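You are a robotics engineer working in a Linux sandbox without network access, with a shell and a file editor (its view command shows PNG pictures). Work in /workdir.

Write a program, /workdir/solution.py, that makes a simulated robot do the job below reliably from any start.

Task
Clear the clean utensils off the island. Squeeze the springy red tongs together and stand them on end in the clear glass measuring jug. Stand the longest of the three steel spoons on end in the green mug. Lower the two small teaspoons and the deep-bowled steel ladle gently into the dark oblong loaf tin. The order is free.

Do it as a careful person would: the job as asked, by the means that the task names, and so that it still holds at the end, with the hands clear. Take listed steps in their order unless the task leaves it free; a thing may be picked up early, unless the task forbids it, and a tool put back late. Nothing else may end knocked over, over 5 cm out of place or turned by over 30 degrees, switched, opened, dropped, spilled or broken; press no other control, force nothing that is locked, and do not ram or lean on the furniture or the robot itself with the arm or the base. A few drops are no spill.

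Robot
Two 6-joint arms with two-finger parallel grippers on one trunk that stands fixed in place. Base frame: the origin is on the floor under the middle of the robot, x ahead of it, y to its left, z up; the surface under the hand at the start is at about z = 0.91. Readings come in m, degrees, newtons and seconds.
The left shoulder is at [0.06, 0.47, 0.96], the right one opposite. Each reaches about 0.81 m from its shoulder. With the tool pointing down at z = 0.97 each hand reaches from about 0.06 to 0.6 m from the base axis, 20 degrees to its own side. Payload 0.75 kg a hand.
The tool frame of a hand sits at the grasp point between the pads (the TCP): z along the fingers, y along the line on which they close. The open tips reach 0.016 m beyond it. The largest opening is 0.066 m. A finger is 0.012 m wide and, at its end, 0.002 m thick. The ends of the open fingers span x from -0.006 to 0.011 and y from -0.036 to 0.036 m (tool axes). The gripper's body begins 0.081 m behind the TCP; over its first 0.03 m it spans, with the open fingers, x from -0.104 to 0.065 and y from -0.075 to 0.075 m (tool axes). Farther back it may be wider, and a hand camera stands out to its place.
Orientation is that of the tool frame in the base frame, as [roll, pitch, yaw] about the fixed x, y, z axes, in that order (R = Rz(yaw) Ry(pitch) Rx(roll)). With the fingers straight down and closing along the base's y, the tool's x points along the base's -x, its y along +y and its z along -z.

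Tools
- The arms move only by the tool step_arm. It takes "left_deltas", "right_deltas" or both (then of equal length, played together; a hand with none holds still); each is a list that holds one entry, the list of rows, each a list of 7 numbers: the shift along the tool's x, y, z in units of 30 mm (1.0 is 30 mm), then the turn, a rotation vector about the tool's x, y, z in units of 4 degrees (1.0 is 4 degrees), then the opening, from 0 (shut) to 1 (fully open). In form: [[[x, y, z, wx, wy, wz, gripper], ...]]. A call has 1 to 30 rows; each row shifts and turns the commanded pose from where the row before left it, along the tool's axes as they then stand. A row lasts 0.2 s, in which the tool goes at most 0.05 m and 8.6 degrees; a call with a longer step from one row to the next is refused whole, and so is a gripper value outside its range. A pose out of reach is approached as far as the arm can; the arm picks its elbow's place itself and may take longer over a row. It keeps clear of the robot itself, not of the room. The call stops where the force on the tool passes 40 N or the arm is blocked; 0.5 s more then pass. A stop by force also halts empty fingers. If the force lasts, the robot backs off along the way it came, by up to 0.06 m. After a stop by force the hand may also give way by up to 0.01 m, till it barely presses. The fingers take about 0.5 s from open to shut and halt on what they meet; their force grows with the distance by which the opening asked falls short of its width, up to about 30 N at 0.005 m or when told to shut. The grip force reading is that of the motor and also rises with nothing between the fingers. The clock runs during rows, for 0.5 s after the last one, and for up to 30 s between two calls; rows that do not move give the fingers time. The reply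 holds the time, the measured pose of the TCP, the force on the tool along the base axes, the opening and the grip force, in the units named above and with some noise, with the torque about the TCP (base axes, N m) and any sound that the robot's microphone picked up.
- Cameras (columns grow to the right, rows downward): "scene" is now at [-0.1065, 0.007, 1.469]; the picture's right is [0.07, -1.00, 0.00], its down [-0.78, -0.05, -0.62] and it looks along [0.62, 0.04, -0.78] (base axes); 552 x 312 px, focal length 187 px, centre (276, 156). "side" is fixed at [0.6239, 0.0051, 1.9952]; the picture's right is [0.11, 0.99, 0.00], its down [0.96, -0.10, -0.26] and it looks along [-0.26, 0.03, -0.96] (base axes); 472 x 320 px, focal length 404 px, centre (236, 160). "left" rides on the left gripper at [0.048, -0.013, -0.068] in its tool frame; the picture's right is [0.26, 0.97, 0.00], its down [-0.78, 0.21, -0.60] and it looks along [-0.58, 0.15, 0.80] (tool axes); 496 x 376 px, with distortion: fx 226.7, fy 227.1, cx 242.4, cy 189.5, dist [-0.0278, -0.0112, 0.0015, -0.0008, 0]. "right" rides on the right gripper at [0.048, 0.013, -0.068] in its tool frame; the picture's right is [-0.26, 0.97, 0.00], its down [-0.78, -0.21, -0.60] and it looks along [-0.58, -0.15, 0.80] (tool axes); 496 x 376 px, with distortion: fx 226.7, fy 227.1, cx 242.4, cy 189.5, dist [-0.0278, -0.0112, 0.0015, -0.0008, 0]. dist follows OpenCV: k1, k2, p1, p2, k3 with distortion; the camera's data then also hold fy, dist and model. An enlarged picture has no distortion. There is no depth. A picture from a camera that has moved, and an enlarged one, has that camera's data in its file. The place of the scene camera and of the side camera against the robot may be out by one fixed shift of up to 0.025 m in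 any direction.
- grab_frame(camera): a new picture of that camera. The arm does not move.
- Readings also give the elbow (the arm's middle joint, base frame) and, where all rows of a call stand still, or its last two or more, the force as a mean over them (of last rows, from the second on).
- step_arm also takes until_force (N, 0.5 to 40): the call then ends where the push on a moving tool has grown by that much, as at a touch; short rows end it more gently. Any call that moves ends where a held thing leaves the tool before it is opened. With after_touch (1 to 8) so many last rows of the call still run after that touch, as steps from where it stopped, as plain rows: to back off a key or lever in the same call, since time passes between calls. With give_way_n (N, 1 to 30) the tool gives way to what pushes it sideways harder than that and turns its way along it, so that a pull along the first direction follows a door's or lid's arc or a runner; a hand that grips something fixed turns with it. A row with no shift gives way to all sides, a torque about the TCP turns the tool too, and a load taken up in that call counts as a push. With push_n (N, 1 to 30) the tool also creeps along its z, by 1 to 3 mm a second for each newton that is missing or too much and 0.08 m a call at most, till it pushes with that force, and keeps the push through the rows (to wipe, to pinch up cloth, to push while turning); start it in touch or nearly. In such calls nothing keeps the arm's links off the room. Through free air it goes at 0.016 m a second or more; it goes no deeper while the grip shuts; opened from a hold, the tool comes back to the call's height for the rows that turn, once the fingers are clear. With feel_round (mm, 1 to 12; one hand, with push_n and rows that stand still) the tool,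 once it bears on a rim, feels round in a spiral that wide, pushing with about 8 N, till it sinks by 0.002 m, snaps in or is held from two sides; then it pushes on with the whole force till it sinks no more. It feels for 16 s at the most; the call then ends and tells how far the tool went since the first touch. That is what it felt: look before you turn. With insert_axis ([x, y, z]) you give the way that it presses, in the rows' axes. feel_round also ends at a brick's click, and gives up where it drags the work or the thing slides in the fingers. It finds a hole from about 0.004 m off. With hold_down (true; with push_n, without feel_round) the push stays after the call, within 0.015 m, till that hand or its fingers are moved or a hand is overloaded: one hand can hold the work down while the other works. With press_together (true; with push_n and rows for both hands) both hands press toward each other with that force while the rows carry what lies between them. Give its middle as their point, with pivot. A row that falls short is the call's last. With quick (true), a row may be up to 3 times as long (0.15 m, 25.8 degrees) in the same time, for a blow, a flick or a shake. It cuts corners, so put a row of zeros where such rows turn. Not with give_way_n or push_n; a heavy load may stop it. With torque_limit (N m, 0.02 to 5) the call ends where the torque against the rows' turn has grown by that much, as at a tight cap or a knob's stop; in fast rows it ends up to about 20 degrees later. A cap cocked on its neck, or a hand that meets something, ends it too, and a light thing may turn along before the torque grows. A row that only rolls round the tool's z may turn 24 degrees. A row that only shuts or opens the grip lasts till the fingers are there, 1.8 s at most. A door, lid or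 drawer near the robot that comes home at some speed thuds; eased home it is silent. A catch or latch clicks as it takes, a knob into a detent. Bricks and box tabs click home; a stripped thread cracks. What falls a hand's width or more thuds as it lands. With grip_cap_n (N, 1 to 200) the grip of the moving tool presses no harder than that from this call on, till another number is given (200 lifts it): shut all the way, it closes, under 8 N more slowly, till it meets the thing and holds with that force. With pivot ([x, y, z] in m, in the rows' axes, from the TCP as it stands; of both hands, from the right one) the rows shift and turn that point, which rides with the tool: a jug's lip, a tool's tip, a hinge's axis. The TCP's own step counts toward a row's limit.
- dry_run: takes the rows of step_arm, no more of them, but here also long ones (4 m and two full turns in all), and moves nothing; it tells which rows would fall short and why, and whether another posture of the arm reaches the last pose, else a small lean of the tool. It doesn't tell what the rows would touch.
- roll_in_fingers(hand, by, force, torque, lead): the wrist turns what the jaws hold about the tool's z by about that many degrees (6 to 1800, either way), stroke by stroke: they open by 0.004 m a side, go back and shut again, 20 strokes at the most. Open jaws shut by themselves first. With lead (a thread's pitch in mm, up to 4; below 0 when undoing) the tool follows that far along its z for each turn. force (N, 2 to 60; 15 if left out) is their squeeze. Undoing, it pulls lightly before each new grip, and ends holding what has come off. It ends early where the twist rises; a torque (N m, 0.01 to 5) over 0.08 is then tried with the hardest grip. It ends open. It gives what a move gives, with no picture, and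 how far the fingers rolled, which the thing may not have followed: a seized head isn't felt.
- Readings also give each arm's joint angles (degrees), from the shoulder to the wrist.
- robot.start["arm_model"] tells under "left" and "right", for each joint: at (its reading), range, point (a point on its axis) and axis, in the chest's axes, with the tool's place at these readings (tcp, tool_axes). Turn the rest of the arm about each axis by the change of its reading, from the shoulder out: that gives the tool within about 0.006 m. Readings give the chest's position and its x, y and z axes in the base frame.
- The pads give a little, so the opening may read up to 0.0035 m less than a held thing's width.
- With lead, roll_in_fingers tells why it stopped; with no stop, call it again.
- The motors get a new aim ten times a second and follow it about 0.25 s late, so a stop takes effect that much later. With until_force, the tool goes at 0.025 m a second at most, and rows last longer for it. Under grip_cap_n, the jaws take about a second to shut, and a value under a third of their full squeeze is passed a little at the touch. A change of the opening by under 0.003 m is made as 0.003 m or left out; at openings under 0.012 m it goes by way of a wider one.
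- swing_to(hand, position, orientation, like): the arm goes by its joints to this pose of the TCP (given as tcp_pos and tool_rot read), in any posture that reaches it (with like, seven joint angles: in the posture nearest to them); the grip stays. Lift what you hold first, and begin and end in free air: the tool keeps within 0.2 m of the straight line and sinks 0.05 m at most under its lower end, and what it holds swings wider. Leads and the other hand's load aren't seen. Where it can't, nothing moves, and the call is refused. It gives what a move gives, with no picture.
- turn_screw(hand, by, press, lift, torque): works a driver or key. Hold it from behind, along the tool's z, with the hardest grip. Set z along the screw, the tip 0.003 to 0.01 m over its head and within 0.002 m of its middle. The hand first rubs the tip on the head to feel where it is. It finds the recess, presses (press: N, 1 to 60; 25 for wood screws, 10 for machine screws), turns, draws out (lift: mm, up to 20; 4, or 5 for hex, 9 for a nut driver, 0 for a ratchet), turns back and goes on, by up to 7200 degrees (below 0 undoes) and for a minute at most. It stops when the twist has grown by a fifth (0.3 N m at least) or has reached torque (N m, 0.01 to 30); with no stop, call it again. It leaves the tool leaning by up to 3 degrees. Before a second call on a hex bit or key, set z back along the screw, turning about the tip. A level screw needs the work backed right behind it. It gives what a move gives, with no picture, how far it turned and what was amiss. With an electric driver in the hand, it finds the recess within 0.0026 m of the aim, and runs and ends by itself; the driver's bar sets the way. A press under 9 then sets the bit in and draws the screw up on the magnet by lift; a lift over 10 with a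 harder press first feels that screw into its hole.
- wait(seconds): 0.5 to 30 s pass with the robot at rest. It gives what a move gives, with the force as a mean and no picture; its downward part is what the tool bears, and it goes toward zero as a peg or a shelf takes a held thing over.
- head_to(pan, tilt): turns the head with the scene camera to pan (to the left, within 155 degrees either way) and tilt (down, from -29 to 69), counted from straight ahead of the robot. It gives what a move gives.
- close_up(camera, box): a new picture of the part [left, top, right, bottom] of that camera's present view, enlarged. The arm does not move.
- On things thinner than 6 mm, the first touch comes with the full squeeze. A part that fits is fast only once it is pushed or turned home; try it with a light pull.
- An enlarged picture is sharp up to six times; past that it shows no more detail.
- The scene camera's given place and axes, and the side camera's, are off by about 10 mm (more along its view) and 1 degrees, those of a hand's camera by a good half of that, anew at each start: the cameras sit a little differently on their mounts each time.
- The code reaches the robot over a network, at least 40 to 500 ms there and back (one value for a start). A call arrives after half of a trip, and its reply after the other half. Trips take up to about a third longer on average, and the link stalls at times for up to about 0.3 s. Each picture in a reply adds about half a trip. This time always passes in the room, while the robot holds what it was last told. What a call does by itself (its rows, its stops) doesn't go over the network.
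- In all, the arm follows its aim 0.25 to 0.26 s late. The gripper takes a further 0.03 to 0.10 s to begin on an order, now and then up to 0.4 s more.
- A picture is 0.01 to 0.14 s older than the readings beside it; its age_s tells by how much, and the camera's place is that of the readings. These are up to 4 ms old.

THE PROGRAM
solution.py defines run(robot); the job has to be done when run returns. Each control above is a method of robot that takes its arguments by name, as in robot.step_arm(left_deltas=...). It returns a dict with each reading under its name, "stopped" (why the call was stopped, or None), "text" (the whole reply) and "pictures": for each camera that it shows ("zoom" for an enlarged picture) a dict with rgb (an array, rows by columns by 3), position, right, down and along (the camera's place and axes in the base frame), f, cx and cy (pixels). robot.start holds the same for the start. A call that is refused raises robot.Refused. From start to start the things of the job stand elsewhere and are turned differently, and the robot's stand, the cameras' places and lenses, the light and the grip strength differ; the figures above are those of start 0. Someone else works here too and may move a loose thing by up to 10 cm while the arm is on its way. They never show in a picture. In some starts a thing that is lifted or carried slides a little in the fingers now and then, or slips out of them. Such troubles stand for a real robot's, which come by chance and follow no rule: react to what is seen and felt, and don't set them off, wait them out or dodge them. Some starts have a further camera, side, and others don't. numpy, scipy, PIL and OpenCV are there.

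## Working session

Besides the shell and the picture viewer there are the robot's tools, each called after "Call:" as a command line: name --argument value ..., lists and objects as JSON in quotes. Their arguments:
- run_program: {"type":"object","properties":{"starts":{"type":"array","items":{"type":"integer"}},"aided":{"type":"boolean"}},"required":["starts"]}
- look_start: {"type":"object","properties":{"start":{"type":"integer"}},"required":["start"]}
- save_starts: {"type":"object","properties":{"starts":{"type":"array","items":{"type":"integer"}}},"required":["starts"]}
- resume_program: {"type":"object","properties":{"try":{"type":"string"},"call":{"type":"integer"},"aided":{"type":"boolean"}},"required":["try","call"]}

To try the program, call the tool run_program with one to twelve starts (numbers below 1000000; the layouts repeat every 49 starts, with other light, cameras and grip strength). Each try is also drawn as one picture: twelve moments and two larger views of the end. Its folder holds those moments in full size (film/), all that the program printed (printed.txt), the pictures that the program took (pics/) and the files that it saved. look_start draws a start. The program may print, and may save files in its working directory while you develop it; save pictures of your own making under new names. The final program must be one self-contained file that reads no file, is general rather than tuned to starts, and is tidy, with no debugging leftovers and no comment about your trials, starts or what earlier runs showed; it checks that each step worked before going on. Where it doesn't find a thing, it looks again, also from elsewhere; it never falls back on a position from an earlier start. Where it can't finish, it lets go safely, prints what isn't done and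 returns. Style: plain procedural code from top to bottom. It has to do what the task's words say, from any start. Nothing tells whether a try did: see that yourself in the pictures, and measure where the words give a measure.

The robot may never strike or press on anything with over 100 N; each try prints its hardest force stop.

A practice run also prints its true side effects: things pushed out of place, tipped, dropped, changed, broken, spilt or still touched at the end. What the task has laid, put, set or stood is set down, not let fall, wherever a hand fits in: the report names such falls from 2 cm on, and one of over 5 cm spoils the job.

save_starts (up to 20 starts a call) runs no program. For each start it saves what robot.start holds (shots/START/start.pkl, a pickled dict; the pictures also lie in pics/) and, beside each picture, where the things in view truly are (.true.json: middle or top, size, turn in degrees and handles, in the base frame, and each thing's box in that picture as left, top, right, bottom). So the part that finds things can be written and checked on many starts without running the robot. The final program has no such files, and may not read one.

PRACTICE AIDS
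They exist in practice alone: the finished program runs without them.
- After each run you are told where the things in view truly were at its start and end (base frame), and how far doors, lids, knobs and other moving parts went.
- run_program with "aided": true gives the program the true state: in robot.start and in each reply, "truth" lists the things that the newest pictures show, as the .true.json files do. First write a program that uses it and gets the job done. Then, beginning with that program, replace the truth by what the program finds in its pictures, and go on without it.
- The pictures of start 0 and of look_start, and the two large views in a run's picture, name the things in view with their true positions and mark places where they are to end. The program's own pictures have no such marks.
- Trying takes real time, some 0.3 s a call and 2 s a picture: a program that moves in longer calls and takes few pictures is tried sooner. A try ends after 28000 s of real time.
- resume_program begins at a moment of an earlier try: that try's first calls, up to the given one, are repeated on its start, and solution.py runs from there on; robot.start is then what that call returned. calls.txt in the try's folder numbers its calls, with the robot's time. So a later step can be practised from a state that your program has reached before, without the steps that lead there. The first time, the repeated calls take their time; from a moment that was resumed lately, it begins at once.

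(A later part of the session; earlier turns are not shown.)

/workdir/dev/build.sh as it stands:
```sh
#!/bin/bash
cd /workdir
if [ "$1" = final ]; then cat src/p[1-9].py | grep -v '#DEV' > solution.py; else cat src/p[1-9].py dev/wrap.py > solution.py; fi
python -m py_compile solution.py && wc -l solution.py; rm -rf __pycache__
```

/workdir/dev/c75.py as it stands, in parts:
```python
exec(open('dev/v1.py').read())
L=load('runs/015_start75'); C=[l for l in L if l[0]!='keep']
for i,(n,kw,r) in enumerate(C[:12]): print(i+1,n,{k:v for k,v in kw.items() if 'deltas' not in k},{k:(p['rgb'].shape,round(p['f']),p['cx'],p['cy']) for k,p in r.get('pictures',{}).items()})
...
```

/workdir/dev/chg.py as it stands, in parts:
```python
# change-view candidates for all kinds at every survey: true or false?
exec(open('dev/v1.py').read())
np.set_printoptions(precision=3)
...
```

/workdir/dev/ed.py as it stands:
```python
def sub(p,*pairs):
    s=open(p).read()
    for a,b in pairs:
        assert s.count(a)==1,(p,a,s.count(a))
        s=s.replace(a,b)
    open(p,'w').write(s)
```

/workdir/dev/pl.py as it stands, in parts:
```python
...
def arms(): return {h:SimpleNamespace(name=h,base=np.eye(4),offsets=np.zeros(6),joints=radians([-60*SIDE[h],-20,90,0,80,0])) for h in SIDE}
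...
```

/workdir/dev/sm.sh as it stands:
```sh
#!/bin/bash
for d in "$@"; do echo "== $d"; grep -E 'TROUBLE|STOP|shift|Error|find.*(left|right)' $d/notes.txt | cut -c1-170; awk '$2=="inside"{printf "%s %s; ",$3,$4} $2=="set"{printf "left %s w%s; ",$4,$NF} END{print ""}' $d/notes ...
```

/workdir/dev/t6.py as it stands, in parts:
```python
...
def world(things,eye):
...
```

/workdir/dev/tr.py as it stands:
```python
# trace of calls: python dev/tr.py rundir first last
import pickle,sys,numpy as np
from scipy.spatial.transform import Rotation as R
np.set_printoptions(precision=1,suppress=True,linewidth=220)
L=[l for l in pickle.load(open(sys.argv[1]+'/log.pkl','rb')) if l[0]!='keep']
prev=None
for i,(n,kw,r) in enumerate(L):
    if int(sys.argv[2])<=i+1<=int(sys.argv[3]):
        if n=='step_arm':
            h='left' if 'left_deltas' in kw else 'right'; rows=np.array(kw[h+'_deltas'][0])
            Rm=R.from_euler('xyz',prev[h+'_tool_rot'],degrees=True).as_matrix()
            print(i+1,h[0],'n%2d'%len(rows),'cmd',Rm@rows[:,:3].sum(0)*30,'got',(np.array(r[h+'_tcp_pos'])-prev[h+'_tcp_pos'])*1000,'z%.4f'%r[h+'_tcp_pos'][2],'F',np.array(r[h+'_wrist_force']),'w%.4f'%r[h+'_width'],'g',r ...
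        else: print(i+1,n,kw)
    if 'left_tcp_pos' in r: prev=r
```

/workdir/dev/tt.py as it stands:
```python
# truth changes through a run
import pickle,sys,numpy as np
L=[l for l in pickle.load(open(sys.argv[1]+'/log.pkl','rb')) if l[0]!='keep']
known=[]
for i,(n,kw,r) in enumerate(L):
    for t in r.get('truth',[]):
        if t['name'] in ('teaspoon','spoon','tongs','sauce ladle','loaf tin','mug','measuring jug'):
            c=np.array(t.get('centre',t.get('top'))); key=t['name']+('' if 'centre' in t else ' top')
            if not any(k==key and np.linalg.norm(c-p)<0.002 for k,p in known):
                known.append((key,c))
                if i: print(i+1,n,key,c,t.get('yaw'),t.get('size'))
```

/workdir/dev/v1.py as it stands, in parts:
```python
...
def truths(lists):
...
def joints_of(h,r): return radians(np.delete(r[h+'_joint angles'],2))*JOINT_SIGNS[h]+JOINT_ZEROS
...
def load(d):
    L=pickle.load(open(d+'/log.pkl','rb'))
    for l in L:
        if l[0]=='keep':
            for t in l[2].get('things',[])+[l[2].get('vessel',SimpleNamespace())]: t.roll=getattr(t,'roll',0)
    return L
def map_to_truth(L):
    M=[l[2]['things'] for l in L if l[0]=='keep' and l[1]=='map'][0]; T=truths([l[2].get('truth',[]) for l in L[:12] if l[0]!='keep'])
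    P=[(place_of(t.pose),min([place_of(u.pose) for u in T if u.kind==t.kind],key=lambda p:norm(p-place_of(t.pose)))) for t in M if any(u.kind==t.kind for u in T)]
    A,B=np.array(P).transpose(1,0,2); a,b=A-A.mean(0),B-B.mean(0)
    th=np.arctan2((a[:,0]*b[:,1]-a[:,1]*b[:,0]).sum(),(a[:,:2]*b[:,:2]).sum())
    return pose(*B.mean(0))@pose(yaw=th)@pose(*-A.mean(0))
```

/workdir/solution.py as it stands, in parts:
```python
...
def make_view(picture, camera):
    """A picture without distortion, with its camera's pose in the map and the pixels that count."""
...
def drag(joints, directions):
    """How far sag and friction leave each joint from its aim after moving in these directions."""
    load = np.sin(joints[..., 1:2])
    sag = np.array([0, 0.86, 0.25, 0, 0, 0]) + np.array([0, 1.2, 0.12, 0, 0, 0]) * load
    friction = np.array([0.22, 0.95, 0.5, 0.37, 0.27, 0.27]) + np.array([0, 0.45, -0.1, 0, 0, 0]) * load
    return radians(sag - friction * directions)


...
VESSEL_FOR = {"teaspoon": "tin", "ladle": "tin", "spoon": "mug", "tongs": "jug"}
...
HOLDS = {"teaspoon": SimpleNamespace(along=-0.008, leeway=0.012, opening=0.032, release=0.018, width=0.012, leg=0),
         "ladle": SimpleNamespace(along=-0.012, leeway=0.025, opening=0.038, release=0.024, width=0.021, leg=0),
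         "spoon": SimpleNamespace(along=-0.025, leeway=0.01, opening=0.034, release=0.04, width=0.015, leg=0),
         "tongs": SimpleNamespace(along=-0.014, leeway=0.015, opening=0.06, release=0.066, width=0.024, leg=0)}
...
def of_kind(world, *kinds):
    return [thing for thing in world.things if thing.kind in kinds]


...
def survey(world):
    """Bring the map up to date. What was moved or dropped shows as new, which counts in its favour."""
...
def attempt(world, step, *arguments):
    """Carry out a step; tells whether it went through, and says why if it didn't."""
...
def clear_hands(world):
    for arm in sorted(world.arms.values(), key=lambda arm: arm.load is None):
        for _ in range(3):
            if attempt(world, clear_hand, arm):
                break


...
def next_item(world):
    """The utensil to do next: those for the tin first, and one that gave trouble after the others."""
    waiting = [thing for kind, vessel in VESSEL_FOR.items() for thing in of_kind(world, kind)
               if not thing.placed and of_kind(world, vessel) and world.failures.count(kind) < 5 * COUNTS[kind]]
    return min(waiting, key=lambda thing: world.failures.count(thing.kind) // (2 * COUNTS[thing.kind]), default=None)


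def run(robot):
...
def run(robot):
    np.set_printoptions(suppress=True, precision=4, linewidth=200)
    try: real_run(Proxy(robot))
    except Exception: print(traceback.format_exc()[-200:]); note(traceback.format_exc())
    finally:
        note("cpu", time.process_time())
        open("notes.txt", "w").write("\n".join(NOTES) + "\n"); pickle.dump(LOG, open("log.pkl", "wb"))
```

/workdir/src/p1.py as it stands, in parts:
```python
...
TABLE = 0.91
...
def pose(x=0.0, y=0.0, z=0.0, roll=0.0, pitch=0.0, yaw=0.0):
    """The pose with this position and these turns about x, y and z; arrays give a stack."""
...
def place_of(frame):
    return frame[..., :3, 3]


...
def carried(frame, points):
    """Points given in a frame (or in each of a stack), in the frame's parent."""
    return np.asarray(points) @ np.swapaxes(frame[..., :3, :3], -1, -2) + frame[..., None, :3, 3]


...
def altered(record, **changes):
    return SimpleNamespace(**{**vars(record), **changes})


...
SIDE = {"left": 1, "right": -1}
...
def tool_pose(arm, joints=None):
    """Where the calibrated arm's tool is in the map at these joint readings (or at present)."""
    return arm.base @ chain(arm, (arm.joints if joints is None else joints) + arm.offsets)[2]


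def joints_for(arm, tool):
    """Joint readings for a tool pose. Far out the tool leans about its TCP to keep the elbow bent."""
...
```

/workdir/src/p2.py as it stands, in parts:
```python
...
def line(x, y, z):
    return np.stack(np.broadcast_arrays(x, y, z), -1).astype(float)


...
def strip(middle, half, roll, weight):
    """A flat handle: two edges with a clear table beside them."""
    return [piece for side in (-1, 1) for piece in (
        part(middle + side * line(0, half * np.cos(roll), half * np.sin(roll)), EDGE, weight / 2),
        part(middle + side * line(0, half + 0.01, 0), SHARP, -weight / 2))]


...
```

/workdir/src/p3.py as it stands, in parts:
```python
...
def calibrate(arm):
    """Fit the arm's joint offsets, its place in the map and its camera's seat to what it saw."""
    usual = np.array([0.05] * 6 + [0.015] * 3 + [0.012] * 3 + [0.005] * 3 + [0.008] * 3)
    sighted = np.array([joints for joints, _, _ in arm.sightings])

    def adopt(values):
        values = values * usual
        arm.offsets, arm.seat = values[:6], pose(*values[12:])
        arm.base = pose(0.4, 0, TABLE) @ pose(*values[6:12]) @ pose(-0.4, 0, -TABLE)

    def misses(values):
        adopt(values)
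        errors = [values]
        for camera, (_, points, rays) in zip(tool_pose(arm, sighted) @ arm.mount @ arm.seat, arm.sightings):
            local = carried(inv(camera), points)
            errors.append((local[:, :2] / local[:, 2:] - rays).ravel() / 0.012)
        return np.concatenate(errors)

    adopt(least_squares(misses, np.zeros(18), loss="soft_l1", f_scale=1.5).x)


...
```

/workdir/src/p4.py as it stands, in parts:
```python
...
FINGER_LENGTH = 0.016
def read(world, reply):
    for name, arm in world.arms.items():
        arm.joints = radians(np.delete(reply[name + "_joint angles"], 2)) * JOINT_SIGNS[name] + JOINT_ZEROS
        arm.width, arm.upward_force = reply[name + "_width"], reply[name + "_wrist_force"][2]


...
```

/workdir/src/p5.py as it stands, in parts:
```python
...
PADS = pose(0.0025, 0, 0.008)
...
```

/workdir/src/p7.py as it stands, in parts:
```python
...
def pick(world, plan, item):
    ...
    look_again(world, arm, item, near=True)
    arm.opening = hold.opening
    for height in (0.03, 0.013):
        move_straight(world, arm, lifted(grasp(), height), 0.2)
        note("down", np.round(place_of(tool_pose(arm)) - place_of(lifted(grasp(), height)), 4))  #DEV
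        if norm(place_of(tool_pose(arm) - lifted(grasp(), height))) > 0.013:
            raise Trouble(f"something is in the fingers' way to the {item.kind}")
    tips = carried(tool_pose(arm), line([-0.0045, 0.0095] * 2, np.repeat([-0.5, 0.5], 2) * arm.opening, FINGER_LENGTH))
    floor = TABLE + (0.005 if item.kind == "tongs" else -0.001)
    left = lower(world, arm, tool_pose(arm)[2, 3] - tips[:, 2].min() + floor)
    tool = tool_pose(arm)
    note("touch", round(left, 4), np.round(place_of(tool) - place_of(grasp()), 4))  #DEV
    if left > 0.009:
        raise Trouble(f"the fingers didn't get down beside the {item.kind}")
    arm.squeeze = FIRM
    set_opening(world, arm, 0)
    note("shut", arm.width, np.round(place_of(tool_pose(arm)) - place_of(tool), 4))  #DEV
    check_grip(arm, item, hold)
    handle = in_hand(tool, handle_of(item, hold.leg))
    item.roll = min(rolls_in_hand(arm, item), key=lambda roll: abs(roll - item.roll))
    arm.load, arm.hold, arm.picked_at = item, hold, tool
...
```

```bash
cd /workdir && export OMP_NUM_THREADS=1; dev/sm.sh runs/017_* | cut -c1-200 | grep -v "didn't get down"; sed -n 1,90p runs/017_start87/notes.txt | cut -c1-170
```

```text
== runs/017_start83
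left 0.0059 w0.006; teaspoon 0.89; left 0.0054 w0.006; teaspoon 0.89; left 0.0047 w0.0126; ladle 0.53; left 0.0003 w0.0088; spoon 0.43; left 0.0125 w0.012; tongs 0.91; 
== runs/017_start84
57 TROUBLE the teaspoon is not where it was
114 STOP stopped in row 1 (left hand): the force on the tool passed its limit at 40 N (the readings are from after the stop); the commanded pose is now the measured one
220 TROUBLE the tongs is not where it was
left 0.011 w0.0057; teaspoon 0.86; left 0.0068 w0.006; teaspoon 0.82; left 0.0143 w0.0135; ladle 0.6; left -0.0002 w0.0088; spoon 0.47; left 0.0099 w0.0118; tongs 0.89; 
== runs/017_start86
left 0.0074 w0.0056; teaspoon 0.6; left 0.0037 w0.0058; teaspoon 0.54; left 0.0184 w0.013; ladle 0.63; left -0.0007 w0.009; spoon 0.58; left 0.0135 w0.0118; tongs 0.9; 
== runs/017_start87
left 0.0073 w0.0059; teaspoon 0.84; left 0.0176 w0.0129; ladle 0.51; left 0.0086 w0.0088; spoon 0.41; left 0.016 w0.0115; tongs 0.92; 
== runs/017_start88
left 0.0041 w0.0064; teaspoon 0.64; left 0.0087 w0.0059; teaspoon 0.63; left 0.0173 w0.013; ladle 0.59; left 0.0022 w0.0092; spoon 0.53; left 0.0062 w0.0119; tongs 0.91; 
== runs/017_start89
193 shift tongs [ 0.475 -0.032  0.91 ] [0.465 0.048 0.91 ] 4.4 ('left', 1, 1, array([ 0.017,  0.386, -0.054,  0.01 ]))
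left 0.006 w0.006; teaspoon 0.74; left 0.0055 w0.0061; teaspoon 0.52; left 0.0058 w0.0134; ladle 0.61; left 0.0002 w0.0094; spoon 0.55; left 0.0134 w0.0112; tongs 0.88; 
1 way None [0 0] 0 0.0
2 way None [0 0] 0 0.0
7 tins [((0.81), array([ 0.319, -0.087,  0.924])), ((0.59), array([ 0.286, -0.087,  0.924])), ((0.51), array([ 0.325, -0.172,  0.861])), ((0.76), array([ 0.343, -0.086,  
8 level 0.8 0.0133
11 find tin None [(0.81), (0.8), (0.6), (0.54)] [(0.8)] (array([ 0.322, -0.087,  0.91 ]), 0)
14 find mug None [(0.87), (0.86), (0.85), (0.85)] [(0.88), (0.88), (0.88)] (array([0.674, 0.074, 0.91 ]), 0)
15 find tongs None [(0.92), (0.9), (0.84), (0.52)] [(0.97)] (array([ 0.465, -0.23 ,  0.91 ]), 0)
18 find jug None [(0.69), (0.68), (0.68), (0.67)] [(0.64), (0.63), (0.63)] (array([ 0.633, -0.122,  0.91 ]), 0)
19 find ladle None [(0.63), (0.44), (0.4), (0.4)] [(0.69)] (array([ 0.543, -0.292,  0.91 ]), 0)
20 find spoon None [(0.73), (0.5), (0.48), (0.44)] [(0.71)] (array([0.457, 0.206, 0.91 ]), 0)
22 find teaspoon None [(0.66), (0.66), (0.53), (0.43)] [(0.65), (0.7)] (array([0.57, 0.24, 0.91]), 0)
23 find teaspoon None [(0.66), (0.43), (0.41), (0.38)] [(0.66)] (array([0.32 , 0.248, 0.91 ]), 0)
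25 sighting left 0.42 32 [0.01   0.0332 0.0217]
27 sighting left 0.42 21 [-0.0089 -0.0058  0.0029]
30 sighting left 0.43 26 [ 0.0265 -0.004   0.0035]
32 sighting left 0.44 30 [-0.0005  0.0045 -0.0162]
34 sighting left 0.45 26 [ 0.0067 -0.0007  0.0029]
34 way None [0 0] 0 0.0
36 sighting left 0.37 33 [-0.0099 -0.002  -0.0054]
36 arm [-1.2  1.6 -1.2 -0.9  1.2  3.3] [-0.0028 -0.0018 -0.0102]
38 sighting right 0.52 26 [-0.0077  0.0056  0.0057]
40 sighting right 0.64 17 [-0.0029  0.0084  0.007 ]
43 sighting right 0.48 28 [-0.0038 -0.0076  0.0138]
45 sighting right 0.54 27 [-0.0047  0.0049  0.0024]
47 sighting right 0.53 20 [-0.0019  0.0014  0.0002]
47 way None [0 0] 0 0.0
49 sighting right 0.39 26 [0.0011 0.0081 0.0085]
49 arm [-1.9  0.6 -0.5  2.7  0.5  2.4] [-0.0052 -0.0004 -0.0091]
49 plan teaspoon 6.3 3.1 ('left', 1, (0.002), array([17.,  6., -3.]))
49 way None [0 0] 0 0.0
54 sidestep [0. 0. 0.] 0.0 0.0 0.035 0.035
54 way None [0 0] 0 0.0
56 look 0.01 teaspoon 0.77 0 [-0.0065  0.0004  0.    ]
58 look 0.004 teaspoon 0.72 0 [ 0.0027 -0.0033  0.    ]
59 down [-0.0008  0.0012 -0.0056]
60 down [ 0.0008 -0.0038  0.0025]
61 lower 0.0057 0.0055 6.0 0.0318
62 lower 0.0057 0.0066 9.5 0.0318
63 lower 0.0052 -0.0001 13.2 0.0318
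64 relieved 0.0053 3.7
64 touch 0.0046 [ 0.0003 -0.0039  0.0035]
65 shut 0.0053 [ 0.0002  0.0006 -0.0001]
65 sidestep [0. 0. 0.] 0.0 0.0 0.0337 0.0337
68 held teaspoon 0 0.0053 1.5 1.33 [ 1. -1. -2. -1.  0.]
68 placing 2.9 [ 0.015 -0.018  0.023 -0.107  0.009]
68 way teaspoon [0.    0.025] 0 0.0
71 held teaspoon 0 0.0053 0.9 0.79 [-2. -2.  1. -1. -0.]
71 there tin 0.78 0.92 0.001
72 in [ 0.0007  0.0014 -0.0007] -5.5 0.0053
73 in [-0.0006  0.0005 -0.0022] 1.9 0.0053
74 in [ 0.0007 -0.001  -0.0004] 1.4 0.0053
75 lower 0.0057 0.0084 4.8 0.0059
76 lower 0.0057 0.0022 1.7 0.0059
77 lower 0.0057 0.0035 7.0 0.0059
78 lower 0.0057 0.0002 13.8 0.0059
79 relieved 0.0112 5.1
79 set down 0.0073 [ 0.0033 -0.0026  0.0013] 0.0059
83 inside teaspoon 0.84 [ 0.    -0.003  0.013 -0.396 -0.008]
83 way None [0 0] 0 0.0
84 way None [0 0] 0 0.0
87 there tin 0.82 1.0 0.0023
87 there mug 0.87 1.0 0.0007
87 there tongs 0.92 0.76 0.0019
87 there jug 0.68 1.0 0.0019
87 there ladle 0.63 1.0 0.0009
87 there spoon 0.73 1.0 0.0019
87 there teaspoon 0.66 1.0 0.0006
87 plan teaspoon 4.4 1.2 ('left', 0, (-0.013), array([-15.,  -1.,  -1.]))
87 way None [0 0] 0 0.0
92 sidestep [0. 0. 0.] 0.0 0.0 0.035 0.035
92 way None [0 0] 0 0.0
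94 look 0.01 teaspoon 0.62 0 [-0.0004  0.0031  0.    ]
96 look 0.004 teaspoon 0.58 0 [-0.0012  0.003   0.    ]
97 down [ 0.0004  0.0013 -0.0032]
98 down [-0.0001 -0.0026 -0.0002]
99 lower 0.0057 0.0028 14.5 0.0325
100 relieved 0.0029 9.4
100 touch 0.0111 [-0.0002 -0.0027  0.0101]
100 TROUBLE the fingers didn't get down beside the teaspoon
101 way None [0 0] 0 0.0
102 way None [0 0] 0 0.0
105 there tin 0.81 1.0 0.0021
105 there mug 0.87 1.0 0.0011
105 there tongs 0.95 0.76 0.002
105 there jug 0.69 1.0 0.0023
105 there ladle 0.63 1.0 0.0009
105 there spoon 0.73 1.0 0.002
105 there teaspoon 0.66 1.0 0.0058
105 plan teaspoon 4.3 1.6 ('left', 0, (-0.013), array([-19.,   1.,  -0.]))
105 way None [0 0] 0 0.0
```

```bash
cd /workdir && export OMP_NUM_THREADS=1; grep -E -B5 "didn't get down" runs/017_start87/notes.txt | grep -E 'down |lower|touch' | grep -v TROUBLE| cut -c1-120; python dev/tr.py runs/017_start87 96 101; echo; grep -h -E '^[0-9]+ touch' runs/01[2-7]*/notes.txt | awk '{printf "%.0f\n",$3*1000}' | sort -n | uniq -c; cat dev/lw.py | head -40
```

```text
97 down [ 0.0004  0.0013 -0.0032]
98 down [-0.0001 -0.0026 -0.0002]
99 lower 0.0057 0.0028 14.5 0.0325
100 touch 0.0111 [-0.0002 -0.0027  0.0101]
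115 down [-0.0007  0.001  -0.0033]
116 down [-0.0018 -0.0028 -0.    ]
117 lower 0.0057 0.0027 14.6 0.0333
118 touch 0.0113 [-0.0005 -0.0024  0.0103]
133 down [ 0.0003 -0.0002  0.0003]
134 down [-0.0008 -0.0011 -0.0004]
135 lower 0.0057 0.0023 17.5 0.0318
136 touch 0.0112 [-0.0011 -0.0013  0.0102]
151 down [-0.0018  0.0016 -0.0028]
152 down [ 0.0018 -0.0005 -0.0004]
153 lower 0.0057 0.0029 15.6 0.0315
154 touch 0.0107 [ 0.0032 -0.0009  0.0098]
278 down [-0.0012 -0.0003 -0.0016]
279 down [0.0017 0.0003 0.0007]
280 lower 0.0057 0.0037 15.4 0.0315
281 touch 0.011 [ 0.0018 -0.0003  0.01  ]
297 down [ 0.0005 -0.0006  0.0021]
298 lower 0.0057 0.0053 12.7 0.0336
299 lower 0.0057 0.0003 26.9 0.0318
300 touch 0.0105 [ 0.0004 -0.0009  0.0095]
315 down [ 0.0008  0.0026 -0.0024]
316 down [-0.0014 -0.0032  0.0004]
317 lower 0.0057 0.0036 19.1 0.0325
318 touch 0.0112 [-0.0026 -0.0024  0.0104]
333 down [-0.      0.     -0.0022]
334 down [-0.0004  0.     -0.0004]
335 lower 0.0057 0.0027 17.8 0.0333
336 touch 0.011 [ 0.0006 -0.0004  0.0099]
351 down [ 0.0002  0.0025 -0.0029]
352 down [-0.0009 -0.0026 -0.0002]
353 lower 0.0057 0.0034 15.0 0.0315
354 touch 0.0104 [-0.0006 -0.003   0.0094]
370 down [ 0.0014 -0.0013  0.0015]
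371 lower 0.0057 0.0043 11.4 0.0333
372 lower 0.0057 0.0003 24.7 0.0336
373 touch 0.0109 [ 0.001  -0.0012  0.0099]
96 grab_frame {'camera': 'left'}
97 l n 4 cmd [ -1.8   4.3 -29.9] got [ -0.9   5.2 -21. ] z0.9428 F [ 2.  -0.1  6.8] w0.0329 g 0.0 t1.7 {'grip_cap_n': 7} 
98 l n 4 cmd [ -1.3  -3.  -13.1] got [ -0.2  -3.3 -14. ] z0.9288 F [ 2.3 -0.5  6.7] w0.0329 g 0.0 t1.5 {'grip_cap_n': 7} 
99 l n 4 cmd [ 0.1  0.  -5.6] got [-0.6 -0.4 -3. ] z0.9258 F [-0.5  0.5 14.5] w0.0325 g 0.1 t1.4 {'grip_cap_n': 7} 
100 l n 1 cmd [-0.   0.   1.9] got [0.1 0.1 0. ] z0.9258 F [-0.3  0.4  9.4] w0.0325 g 0.1 t0.9 {'grip_cap_n': 7} 
101 l n 8 cmd [  4.2   0.1 117.6] got [  2.3   0.8 103.6] z1.0294 F [ 1.4 -0.5 -7.6] w0.0329 g 0.0 t2.2 {'grip_cap_n': 7} 

      3 -3
      8 -2
     26 -1
     27 -0
     25 0
     21 1
     31 2
     13 3
     11 4
     11 5
      4 6
      1 8
      2 10
      8 11
# steps of lower with no lag but high force
import sys,glob,numpy as np
for d in sys.argv[1:]:
    prev=None; seq=[]
    for l in open(d+'/notes.txt'):
        w=l.split()
        if len(w)>1 and w[1]=='lower': seq.append((int(w[0]),float(w[2])-float(w[3]),float(w[4])))
        else:
            if seq and any(lag<=0.0015 and f>13 for _,lag,f in seq): print(d,[(n,round(lag*1000,1),f) for n,lag,f in seq])
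            seq=[]
```

```bash
cd /workdir && export OMP_NUM_THREADS=1; cat > dev/to.py <<'E'
import sys,pickle,numpy as np
for d in sys.argv[1:]:
    L=[l for l in pickle.load(open(d+'/log.pkl','rb')) if l[0]!='keep']
    N=[x.split() for x in open(d+'/notes.txt') if x[:1].isdigit()]
    kind='';out=[];seat=[]
    for j,n in enumerate(N):
        if n[1]=='plan': kind=n[2]
        if n[1]=='arm': seat.append(n[-1].strip(']'))
        if n[1]=='touch':
            nm,kw,r=L[int(n[0])-1]; h='left' if 'left_deltas' in kw else 'right'
            out.append('%s%s %s%+.0f/%.0f'%(h[0],kind[:3],'T' if N[j-1][1]=='relieved' else '.',float(n[2])*1000,(r[h+'_tcp_pos'][2]-0.926)*1000))
    print(d[5:],seat,' '.join(out[:8]))
E
python dev/to.py runs/01[3-7]_*
```

```text
013_start55 ['0.0029', '-0.0082'] rtea .-2/7 ltea T+2/2 rlad .+0/1 lspo T+3/3 rton .-1/6
013_start56 ['-0.0019', '0.0005'] ltea T+2/-3 ltea T+2/2 rlad T+2/6 lspo T+3/2 rton .-3/3
013_start60 ['', '-0.0185'] ltea T+2/0 ltea T+5/2 rlad T+2/1 lspo T+4/-0 rton .+1/5
013_start63 ['0.0024', '-0.0016'] ltea .+1/5 ltea .+1/4 rlad .-1/3 lspo .+0/5 rton .-0/15
013_start66 ['0.0091', '-0.0004'] ltea T+5/2 ltea T+2/0 rlad T+4/1 lspo T+2/2 rton .+0/2
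013_start73 ['-0.0018', '-0.0019'] ltea .-0/2 ltea T+3/3 rlad .-1/3 lspo T+1/1 rton .-2/5 rton .-2/7
014_start50 ['-0.0035', '0.0031'] ltea .-0/-0 ltea .-0/3 rlad T+1/0 lspo .-2/-1 rton .-1/6
014_start52 ['-0.0076', ''] ltea T+2/4 ltea T+2/0 rlad .-0/3 lspo T+3/8 rton .-1/8
014_start62 ['-0.0044', '-0.0064'] ltea T+2/2 ltea .-0/0 rlad .+1/-4 lspo .+0/1 rton .-2/7
014_start68 ['', '0.0005'] ltea T+3/1 ltea .-0/0 rlad .-1/2 lspo .+0/-1 rton .-1/7
014_start76 ['-0.0019', '0.0045'] ltea .-1/2 ltea T+2/1 rlad .-1/-2 lspo .-1/0 rton .-1/0 lton .-3/10
014_start78 ['0.0029', '0.0043'] ltea .-1/1 ltea .-1/3 rlad .+0/0 lspo .-0/1 rton .-0/5 rton .-1/6
015_start71 ['0.0007', '0.0001'] ltea .-0/2 ltea T+2/7 rlad .+0/5 lspo T+1/2 rton .-1/15
015_start72 ['-0.0025', '-0.0061'] ltea .-0/1 ltea T+2/-0 rlad .+0/3 lspo T+1/1 rton .-1/6
015_start74 ['', '0.0038'] ltea T+8/-0 ltea T+4/-3 rlad .+0/1 lspo T+4/2 rton .-3/5
015_start75 ['-0.0021', '0.0191'] ltea .-1/3 ltea T+5/-0 ltea T+6/1 ltea .-0/3 rton .-0/2 rton .-1/3
015_start77 ['', '-0.0097'] ltea .+1/1 ltea .-0/3 rlad .+0/1 lspo .+1/3 rton .-2/5
015_start79 ['0.0145', '0.0027'] ltea .-0/2 rtea .-1/6 rlad .-0/5 lspo T+2/1 rton .+0/10
016_start75 ['-0.0036', '0.0011'] ltea T+3/0 ltea T+2/-0 rlad T+3/1 lspo T+2/0 rton .-2/2
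016_start80 ['-0.0056', '0.0031'] ltea T+2/2 ltea T+1/0 rlad .+0/-0 lspo T+1/1 rton .-1/6
016_start81 ['0.0025', '-0.0115'] ltea .+0/3 ltea T+2/2 rlad T+2/0 lspo .+1/2 rton .-0/6
016_start83 ['-0.0189', ''] ltea .+0/1 ltea T+5/1 rlad T+2/-1 lspo T+4/0 rton .-0/6
016_start84 ['0.0041', '0.0047'] ltea T+4/0 ltea .-0/1 rlad .-1/0 lspo T+1/4 rton .-1/6
016_start85 ['0.0107', '-0.0133'] ltea T+2/6 ltea .+0/6 rlad .+1/0 lspo T+2/4 rton .+0/5
017_start83 ['-0.0183', '-0.0121'] ltea T+5/1 ltea .-0/0 rlad T+2/-1 lspo T+3/1 rton .+1/6
017_start84 ['0.0049', ''] ltea .-1/0 ltea T+4/-2 rlad .-0/2 lspo T+1/4 rton .-1/8
017_start86 ['', '-0.0048'] ltea T+4/2 ltea T+5/2 rlad .-0/1 lspo T+5/1 rton .-0/9
017_start87 ['-0.0102', '-0.0091'] ltea T+5/2 ltea T+11/-0 ltea T+11/0 ltea T+11/-1 ltea T+11/-0 rlad T+2/-0 lspo T+6/1 rton .-0/4
017_start88 ['-0.0042', '0.0026'] ltea .-2/4 ltea T+2/3 rlad T+5/1 lspo .+0/2 rton .-0/2
017_start89 ['-0.0045', '-0.0239'] ltea .+0/2 ltea T+1/1 rlad T+6/-0 lspo .+0/1 lton .-1/2 lton .+1/10
```

```bash
cd /workdir && export OMP_NUM_THREADS=1; cat > dev/cz.py <<'E'
exec(open('dev/v1.py').read())
import os
if not os.path.exists('dev/cz.pkl'):
    D=[]
    for d in sorted(glob.glob('runs/01[2-7]_*')):
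        if d=='runs/015_start75': continue
        try: L=load(d)
        except Exception: continue
        C=[l for l in L if l[0]!='keep']; A={l[2]['arm'].name:l[2]['arm'] for l in L if l[0]=='keep' and l[1]=='arm'}
        M=[l[2] for l in L if l[0]=='keep' and l[1]=='map'][0]
        N=[x.split() for x in open(d+'/notes.txt') if x[:1].isdigit()]
        T=[];H=[]
        for j,n in enumerate(N):
            if n[1]=='plan': kind=n[2]
            if n[1] in('touch','shut','in'):
                nm,kw,r=C[int(n[0])-1]; h='left' if 'left_deltas' in kw else 'right'
                if n[1]=='touch' and kind!='tongs': T.append((h,joints_of(h,r),r[h+'_width'],N[j-1][1]=='relieved'))
                if n[1]=='shut': H.append((h,kind,joints_of(h,r),r.get('truth',[])))
        D.append((d,A,T,H,M['things'],truths([l[2].get('truth',[]) for l in L[:12] if l[0]!='keep']),map_to_truth(L)))
    pickle.dump(D,open('dev/cz.pkl','wb'))
D=pickle.load(open('dev/cz.pkl','rb'))
def cal(arm,usual,zp=None):
    sighted=np.array([j for j,_,_ in arm.sightings])
    raw=altered(arm,base=np.eye(4),offsets=np.zeros(6))
    probes=joints_for(raw,pose([0.3,0.5,0.5],np.array([0.2,0.35,0.1])*SIDE[arm.name],TABLE+0.016,roll=pi,yaw=pi-0.6*SIDE[arm.name]))
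    def adopt(values):
        values=values*usual
        arm.offsets,arm.seat=values[:6],pose(*values[12:])
        arm.base=pose(0.4,0,TABLE)@pose(*values[6:12])@pose(-0.4,0,-TABLE)
    def misses(values):
        adopt(values); errors=[values]
        if zp: errors.append((tool_pose(arm,probes)[:,2,3]-TABLE-0.016)/zp)
        for camera,(_,points,rays) in zip(tool_pose(arm,sighted)@arm.mount@arm.seat,arm.sightings):
            local=carried(inv(camera),points); errors.append((local[:,:2]/local[:,2:]-rays).ravel()/0.012)
        return np.concatenate(errors)
    s=least_squares(misses,np.zeros(18),loss='soft_l1',f_scale=1.5); adopt(s.x); return s
def ev(name,usual,zp=None):
    Z=[];Y=[];seats=[];cost=0
    for d,A,T,H,M,TR,X in D:
        for a in A.values():
            if usual is None: a.base,a.offsets=np.eye(4),np.zeros(6)
            else: cost+=cal(a,np.array(usual),zp).cost; seats.append(place_of(a.seat))
        seen=set()
        for h,j,w,t in T:
            tips=carried(tool_pose(A[h],j),line([-0.0045,0.0095]*2,np.repeat([-0.5,0.5],2)*w,FINGER_LENGTH))
            key=(h,tuple(np.round(j,0)))
            if key not in seen: Z.append((tips[:,2].min()-TABLE,t)); seen.add(key)
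        for h,kind,j,tr in H:
            if kind in('spoon','teaspoon'):
                P=tool_pose(A[h],j)@PADS; P=P if usual is None else X@P
                c=[t for t in tr if t['name']==kind and 'centre' in t]
                if c:
                    t=min(c,key=lambda t:norm(np.array(t['centre'])-place_of(P))); e=carried(inv(pose(*t['centre'],yaw=radians(t['yaw']))),[place_of(P)])[0]
                    if norm(e)<0.05: Y.append(e[1])
    Z=np.array(Z)*[1000,1]; t=Z[Z[:,1]>0,0]; n=Z[Z[:,1]==0,0]; Y=np.array(Y)*1000
    print('%-28s touch %.1f +- %.1f [%.1f %.1f] none %.1f +- %.1f [%.1f %.1f] | lateral rms %.1f max %.1f (%d)| seat sd'%(name,t.mean(),t.std(),t.min(),t.max(),n.mean(),n.std(),n.min(),n.max(),np.sqrt((Y**2).mean()),abs(Y).max(),len(Y)),np.std(seats,0)*1000 if seats else '','%.0f'%cost,flush=True)
J=[0.05]*6
ev('now',J+[0.015]*3+[0.012]*3+[0.005]*3+[0.008]*3)
ev('seat z 12',J+[0.015]*3+[0.012]*3+[0.005,0.005,0.012]+[0.008]*3)
ev('seat z 12 base z 3',J+[0.015,0.015,0.003]+[0.004,0.004,0.012]+[0.005,0.005,0.012]+[0.008]*3)
ev('seat z 12 + probes 4',J+[0.015]*3+[0.012]*3+[0.005,0.005,0.012]+[0.008]*3,0.004)
ev('seat z 12 + probes 2.5',J+[0.015]*3+[0.012]*3+[0.005,0.005,0.012]+[0.008]*3,0.0025)
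ev('raw',None)
E
timeout 570 python dev/cz.py
```

```text
now                          touch 2.0 +- 1.7 [-0.5 10.1] none -1.1 +- 0.7 [-2.9 -0.1] | lateral rms 1.6 max 4.1 (103)| seat sd [3.6 3.6 7.6] 882
seat z 12                    touch 1.8 +- 1.6 [-0.8 9.3] none -1.2 +- 0.8 [-3.6 0.2] | lateral rms 1.6 max 3.7 (103)| seat sd [3.6 3.6 8.2] 833
seat z 12 base z 3           touch 0.9 +- 1.3 [-1.3 6.7] none -1.2 +- 1.1 [-4.0 0.8] | lateral rms 1.4 max 3.1 (103)| seat sd [3.5 3.6 8.3] 932
seat z 12 + probes 4         touch 0.7 +- 1.3 [-1.6 6.6] none -1.1 +- 0.8 [-2.8 1.1] | lateral rms 1.5 max 3.3 (103)| seat sd [3.6 3.6 8.4] 867
seat z 12 + probes 2.5       touch 0.2 +- 1.3 [-2.8 5.2] none -0.9 +- 1.0 [-3.2 1.8] | lateral rms 1.4 max 3.4 (103)| seat sd [3.6 3.6 8.5] 892
raw                          touch -0.6 +- 1.5 [-4.1 5.2] none -0.3 +- 1.9 [-7.0 5.2] | lateral rms 2.7 max 7.9 (103)| seat sd  0
```

```bash
cd /workdir && export OMP_NUM_THREADS=1; python - <<'E'
exec(open('dev/ed.py').read())
sub('src/p3.py',
('''    usual = np.array([0.05] * 6 + [0.015] * 3 + [0.012] * 3 + [0.005] * 3 + [0.008] * 3)''',
 '''    usual = np.r_[[0.05] * 6, [0.015, 0.015, 0.003, 0.004, 0.004, 0.012], [0.005, 0.005, 0.012, 0.008, 0.008, 0.008]]'''))
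sub('src/p7.py',
('''(0.005 if item.kind == "tongs" else -0.001)''','''(0.005 if item.kind == "tongs" else -0.002)'''),
('''    if left > 0.009:''','''    if left > (0.018 if item.kind in world.failures else 0.009):'''))
E
dev/build.sh; sed -n '/plan teaspoon/,$p' runs/017_start84/notes.txt | sed -n 40,75p | cut -c1-150; python dev/tr.py runs/017_start84 108 118; python dev/au.py runs/017_*
```

```text
1484 solution.py
88 lower 0.0057 0.0053 4.6 0.0057
89 lower 0.0057 0.0023 16.8 0.0057
90 relieved 0.0034 6.8
90 set down 0.011 [ 0.0018 -0.0011  0.005 ] 0.0057
94 inside teaspoon 0.86 [-0.006 -0.005 -0.148 -0.398 -0.004]
94 way None [0 0] 0 0.0
95 way None [0 0] 0 0.0
98 there tin 0.8 1.0 0.0041
98 there mug 0.86 1.0 0.0003
98 there tongs 0.91 0.68 0.0012
98 there jug 0.69 1.0 0.0018
98 there ladle 0.57 1.0 0.0039
98 there spoon 0.72 1.0 0.0004
98 there teaspoon 0.58 1.0 0.0013
98 plan teaspoon 2.7 0.5 ('left', 1, (-0.006), array([11., -0., -0.]))
98 way None [0 0] 0 0.0
103 sidestep [0. 0. 0.] 0.0 0.0 0.035 0.035
103 way None [0 0] 0 0.0
105 look 0.01 teaspoon 0.65 0 [-0.0027 -0.003   0.    ]
107 look 0.004 teaspoon 0.55 0 [0.0009 0.0014 0.    ]
108 down [ 0.002   0.0012 -0.0002]
109 down [-0.0013 -0.0017  0.0005]
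110 lower 0.0057 0.0056 6.4 0.033
111 lower 0.0057 0.0046 7.7 0.033
112 lower 0.0049 0.0003 28.0 0.0325
113 relieved 0.0047 11.7
113 touch 0.004 [-0.0026 -0.0022  0.003 ]
114 STOP stopped in row 1 (left hand): the force on the tool passed its limit at 40 N (the readings are from after the stop); the commanded pose is no
115 shut 0.0055 [-0.0022  0.     -0.0004]
115 sidestep [0. 0. 0.] 0.0 0.0 0.035 0.035
118 held teaspoon 0 0.0055 0.93 0.82 [ 2.  0. -2.  0.  0.]
118 placing 2.4 [ 0.005 -0.016  0.035 -0.143  0.005]
118 way teaspoon [0.    0.025] 0 0.0
121 held teaspoon 0 0.0055 0.79 0.69 [-2. -0. -1.  3. -1.]
121 there tin 0.78 0.85 0.0039
122 in [ 0.0003 -0.0024  0.0012] -3.7 0.0055
108 l n 4 cmd [  3.7   5.1 -14.7] got [  4.1   4.2 -14.5] z0.9515 F [ 0.2 -2.   7.5] w0.0330 g 0.0 t2.0 {'grip_cap_n': 7} 
109 l n 4 cmd [ -5.   -4.4 -16.3] got [ -3.1  -2.8 -16.6] z0.9349 F [0.4 0.1 8.4] w0.0330 g 0.0 t1.4 {'grip_cap_n': 7} 
110 l n 4 cmd [ 0.  -0.  -5.6] got [-1.   0.3 -5.3] z0.9296 F [1.  0.3 6.4] w0.0330 g 0.0 t1.5 {'grip_cap_n': 7} 
111 l n 4 cmd [ 0.  -0.  -5.6] got [ 0.  -1.  -4.7] z0.9249 F [0.7 0.  7.7] w0.0330 g 0.0 t1.5 {'grip_cap_n': 7} 
112 l n 4 cmd [ 0.  -0.  -4.9] got [-0.5  0.  -0.6] z0.9243 F [-1.1  3.9 28. ] w0.0325 g 4.7 t2.0 {'grip_cap_n': 7} 
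113 l n 1 cmd [-0.1 -0.1  3.7] got [-0.5  0.1  0. ] z0.9243 F [-5.3  7.2 11.7] w0.0315 g 1.6 t0.8 {'grip_cap_n': 7} 
114 l n 1 cmd [0. 0. 0.] got [-1.4 -0.6 -0.3] z0.9240 F [-1.3 -0.1 -1.3] w0.0215 g 0.0 t0.9 {'grip_cap_n': 200} stopped in row 1 (left hand): the force on the tool passed i
115 l n 1 cmd [0. 0. 0.] got [0.  0.7 0.2] z0.9242 F [-1.9  0.8  0. ] w0.0055 g 27.9 t1.1 {'grip_cap_n': 200} 
116 l n 8 cmd [  2.4  -0.9 121.6] got [ -0.1   0.2 113.5] z1.0377 F [ 2.1 -1.6 -9.1] w0.0055 g 28.0 t2.3 {'grip_cap_n': 200} 
117 close_up {'camera': 'scene', 'box': [97, 130, 281, 234]}
118 close_up {'camera': 'right', 'box': [224, 137, 338, 224]}
017_start83 | falls tea 0 tea 0 lad 1 spo 3 ton 3 | 
017_start84 | falls tea 0 tea 1 lad 9 spo 4 ton 1 | loaf tin 4mm@91(teaspoon:set); loaf tin 4mm@130(teaspoon:set); mug 7mm@205(spoon:set)
017_start86 | falls tea 0 tea 0 lad 15 spo 7 ton 0 | 
017_start87 | falls tea 0 lad 10 spo 14 ton 3 | 
017_start88 | falls tea 0 tea 1 lad 14 spo 9 ton 1 | 
017_start89 | falls tea 0 tea 0 lad 1 spo 7 ton 3 | 
```

```bash
cd /workdir && export OMP_NUM_THREADS=1; cat > dev/res.py <<'E'
# python dev/res.py rundir call held(0|1) placedkinds... : build a solution.py that resumes with restored state and does n jobs
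exec(open('dev/v1.py').read())
import base64,zlib,subprocess
d,call,mode=sys.argv[1],int(sys.argv[2]),sys.argv[3]
L=load(d); n=0; before=[]
for l in L:
    if l[0]!='keep':
        n+=1
        if n>call: break
    before.append(l)
K=lambda tag:[l[2] for l in before if l[0]=='keep' and l[1]==tag]
C=[l for l in before if l[0]!='keep']
M=K('map')[0]; things=M['things']
for k,g in zip(K('inside'),K('inside')):
    t=[t for t in things if t.kind==k['kind'] and not t.placed][0]; t.placed=True; t.pose=k['pose']
sc=[l for l in C if l[0]=='close_up' and l[1]['camera']=='scene'][:2]
S=dict(things=things,head=M['head'],arms={a['arm'].name:a['arm'] for a in K('arm')},first=[(l[1]['box'],l[2]['pictures']['zoom']) for l in sc],
       grip=K('grip')[-1],held=K('held')[-1]['fit'] if mode=='held' else None,look=K('look')[-1]['pose'],mode=mode,jobs=int(sys.argv[4]))
subprocess.run(['dev/build.sh'])
open('solution.py','a').write('''
import base64, zlib
S = pickle.loads(zlib.decompress(base64.b64decode("%s")))
def real_run(robot):
    world = SimpleNamespace(robot=robot, things=S["things"], arms=S["arms"], shifts=[], failures=[S["grip"]["kind"]], last_seen=[], head=S["head"])
    read(world, robot.wait(seconds=0.5))
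    world.first_views = [altered(make_view(p, world.head), arm=None, box=b, credit=0.0) for b, p in S["first"]]
    item = [t for t in world.things if t.kind == S["grip"]["kind"] and not t.placed][0]; item.pose = S["look"]
    for arm in world.arms.values():
        arm.aim = arm.joints - drag(arm.joints, arm.directions); arm.opening = arm.width
    if S["mode"] == "held":
        arm = world.arms[S["grip"]["arm"]]
        arm.load, arm.hold, arm.picked_at, arm.grip, arm.opening = item, HOLDS[item.kind], S["grip"]["tool"], S["held"], 0
    clear_hands(world); survey(world)
    for _ in range(S["jobs"]):
        item = next_item(world)
        if not attempt(world, put_away, item, of_kind(world, VESSEL_FOR[item.kind])[0]):
            world.failures.append(item.kind)
        clear_hands(world); survey(world)
''' % base64.b64encode(zlib.compress(pickle.dumps(S))).decode())
E
python dev/res.py runs/016_start83 140 held 1; ls -la solution.py; sed -n 136,143p runs/016_start83/calls.txt | cut -c1-150; sed -n 100,110p runs/016_start84/calls.txt | cut -c1-150
```

```text
1484 solution.py
-rw-r--r-- 1 agent agent 1145214 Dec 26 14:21 solution.py
136 229.0 s step_arm
137 231.4 s step_arm
138 231.5 s close_up
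139 231.7 s close_up
140 240.2 s step_arm
141 240.3 s close_up
142 240.5 s close_up
143 242.8 s step_arm
100 178.1 s step_arm
101 179.4 s step_arm
102 180.4 s step_arm
103 182.9 s step_arm
104 184.0 s step_arm
105 187.3 s step_arm
106 189.2 s step_arm
107 189.3 s close_up
108 189.6 s close_up
109 194.9 s close_up
110 195.3 s close_up
```

Call:
resume_program --try "016_start83" --call 139 --aided true

```text
start 83: the program ran to its end; ended at 256 s after 14 calls; force stops 0; side effects: none; picture: runs/018_start83/film.png
truly, at the start (base frame, m): tongs middle [0.405, -0.185, 0.925], turned 90.0 degrees; measuring jug top [0.58, -0.08, 0.917], turned -90.0 degrees; spoon middle [0.393, 0.197, 0.919], turned 2.0 degrees; mug top [0.573, 0.104, 0.917], turned 10.0 degrees; teaspoon middle [0.469, 0.057, 0.917], turned 104.0 degrees; loaf tin middle [0.3, -0.08, 0.945], turned -90.0 degrees; teaspoon middle [0.29, 0.28, 0.917], turned 168.0 degrees; sauce ladle middle [0.508, -0.307, 0.94], turned -114.0 degrees; sugar bowl middle [0.545, 0.45, 0.946], turned -90.0 degrees; baked custard middle [0.56, 0.565, 0.934], turned -60.0 degrees; kitchen torch middle [0.535, 0.669, 0.98], turned -70.0 degrees; measuring jug middle [0.58, -0.057, 0.969], turned -90.0 degrees; kitchen timer dial middle [0.665, 0.53, 0.958], turned to 0.0 degrees (shut 0.0, open 355.0); kitchen timer middle [0.665, 0.53, 0.927], turned -100.0 degrees; mug middle [0.591, 0.107, 0.957], turned 10.0 degrees
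truly, at the end (base frame, m): tongs middle [0.405, -0.185, 0.925], turned 90.0 degrees; measuring jug top [0.58, -0.08, 0.917], turned -90.0 degrees; spoon middle [0.393, 0.197, 0.919], turned 2.0 degrees; mug top [0.573, 0.104, 0.917], turned 10.0 degrees; teaspoon middle [0.321, -0.076, 0.921], turned 91.0 degrees; loaf tin middle [0.299, -0.08, 0.945], turned -90.0 degrees; teaspoon middle [0.287, -0.08, 0.921], turned -88.0 degrees; sauce ladle middle [0.499, -0.302, 0.936], turned -125.0 degrees; sugar bowl middle [0.545, 0.45, 0.946], turned -90.0 degrees; torch gas knob middle [0.525, 0.695, 1.058], turned to 0.0 degrees (shut 0.0, open 90.0); baked custard middle [0.56, 0.565, 0.934], turned -60.0 degrees; kitchen torch middle [0.535, 0.669, 0.98], turned -70.0 degrees
truly, parts that move: kitchen timer dial turns from 0 (shut) to 355 (open) degrees: 0 at the start, 0 to 0 on the way, 0 at the end; torch gas knob turns from 0 (shut) to 90 (open) degrees: 0 at the start, 0 to 0 on the way, 0 at the end
 "solution.py", line 996, in close_view
    lens = world.robot.start["pictures"][arm.name if arm else "scene"]
           ~~~~~~~~~~~~~~~~~~~~~~~~~~~~~^^^^^^^^^^^^^^^^^^^^^^^^^^^^^^
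KeyError: 'scene'
```

```bash
cd /workdir && export OMP_NUM_THREADS=1; cat runs/018_start83/notes.txt | head -30 | cut -c1-150; python dev/tt.py runs/018_start83 | grep ladle; python - <<'E'
exec(open('dev/ed.py').read())
sub('dev/res.py',("mode=mode,","mode=mode,start=C[0][2],"),('''    read(world, robot.wait(seconds=0.5))''','''    read(world, robot.wait(seconds=0.5)); robot.start = S["start"]'''))
E
python dev/res.py runs/016_start84 104 empty 2
```

```text
5 lower 0.0057 0.0066 6.0 0.0132
6 lower 0.0057 0.0061 5.7 0.0132
7 lower 0.0057 0.0052 6.2 0.0132
8 STOP stopped in row 4 (right hand): the held thing left the tool; the commanded pose is now the measured one
10 way None [0 0] 0 0.0
11 way None [0 0] 0 0.0
14 there tin 0.8 1.0 0.0013
14 there mug 0.86 1.0 0.0034
14 there tongs 0.91 0.68 0.0011
14 there jug 0.65 1.0 0.0022
14 there ladle 0.43 1.0 0.0037
14 there spoon 0.68 1.0 0.0019
14 plan ladle 0.3 0.0 ('right', 0, (-0.012), array([0., 0., 0.]))
14 way None [0 0] 0 0.0
15 Traceback (most recent call last):
  File "solution.py", line 1480, in run
    try: real_run(Proxy(robot))
         ~~~~~~~~^^^^^^^^^^^^^^
  File "solution.py", line 1501, in real_run
    if not attempt(world, put_away, item, of_kind(world, VESSEL_FOR[item.kind])[0]):
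           ~~~~~~~^^^^^^^^^^^^^^^^^^^^^^^^^^^^^^^^^^^^^^^^^^^^^^^^^^^^^^^^^^^^^^^^^
  File "solution.py", line 1390, in attempt
    step(world, *arguments)
    ~~~~^^^^^^^^^^^^^^^^^^^
  File "solution.py", line 1356, in put_away
    over_item, over_vessel = ([close_view(world, spot, 0.27), close_view(world, spot, 0.2, helper)] for spot in spots)
    ^^^^^^^^^^^^^^^^^^^^^^
  File "solution.py", line 1356, in <genexpr>
    over_item, over_vessel = ([close_view(world, spot, 0.27), close_view(world, spot, 0.2, helper)] for spot in spots)
                               ~~~~~~~~~~^^^^^^^^^^^^^^^^^^^
4 step_arm sauce ladle [ 0.502 -0.316  0.973] -118.0 [0.201, 0.056, 0.059]
5 step_arm sauce ladle [ 0.501 -0.315  0.968] -118.0 [0.201, 0.056, 0.059]
6 step_arm sauce ladle [ 0.501 -0.314  0.963] -118.0 [0.201, 0.056, 0.059]
7 step_arm sauce ladle [ 0.5   -0.313  0.959] -119.0 [0.201, 0.056, 0.059]
8 step_arm sauce ladle [ 0.499 -0.302  0.936] -125.0 [0.201, 0.056, 0.059]
1484 solution.py
```

Call:
resume_program --try "016_start84" --call 103 --aided true

```text
start 84: the program ran to its end; ended at 301 s after 83 calls; force stops 1, the hardest at 40 N; side effects: none; picture: runs/019_start84/film.png
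truly, at the start (base frame, m): tongs middle [0.405, -0.185, 0.925], turned 90.0 degrees; measuring jug top [0.58, -0.08, 0.917], turned -90.0 degrees; spoon middle [0.381, 0.185, 0.919], turned 88.0 degrees; mug top [0.47, 0.145, 0.917], turned -65.0 degrees; teaspoon middle [0.499, 0.233, 0.917], turned 179.0 degrees; loaf tin middle [0.3, -0.08, 0.945], turned -90.0 degrees; teaspoon middle [0.319, 0.305, 0.917], turned 83.0 degrees; sauce ladle middle [0.52, -0.363, 0.94], turned 73.0 degrees; mug middle [0.478, 0.129, 0.957], turned -65.0 degrees; measuring jug middle [0.58, -0.057, 0.969], turned -90.0 degrees; split vanilla pod middle [0.605, 0.229, 0.912], turned -98.0 degrees
truly, at the end (base frame, m): tongs middle [0.405, -0.185, 0.925], turned 90.0 degrees; measuring jug top [0.58, -0.08, 0.917], turned -90.0 degrees; spoon middle [0.381, 0.185, 0.919], turned 88.0 degrees; mug top [0.47, 0.145, 0.917], turned -65.0 degrees; teaspoon middle [0.299, -0.079, 0.922], turned 80.0 degrees; loaf tin middle [0.3, -0.08, 0.945], turned -90.0 degrees; teaspoon middle [0.325, -0.077, 0.921], turned 85.0 degrees; sauce ladle middle [0.269, -0.078, 0.94], turned 82.0 degrees; sugar bowl middle [0.545, 0.45, 0.946], turned -90.0 degrees; baked custard middle [0.56, 0.565, 0.934], turned -60.0 degrees; kitchen torch middle [0.535, 0.669, 0.98], turned -70.0 degrees; mug middle [0.478, 0.129, 0.957], turned -65.0 degrees
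truly, parts that move: kitchen timer dial turns from 0 (shut) to 355 (open) degrees: 0 at the start, 0 to 0 on the way, 0 at the end; torch gas knob turns from 0 (shut) to 90 (open) degrees: 0 at the start, 0 to 0 on the way, 0 at the end; torch igniter slides from 0 (shut) to 5 (open) mm: -0 at the start, -0 to -0 on the way, -0 at the end
```

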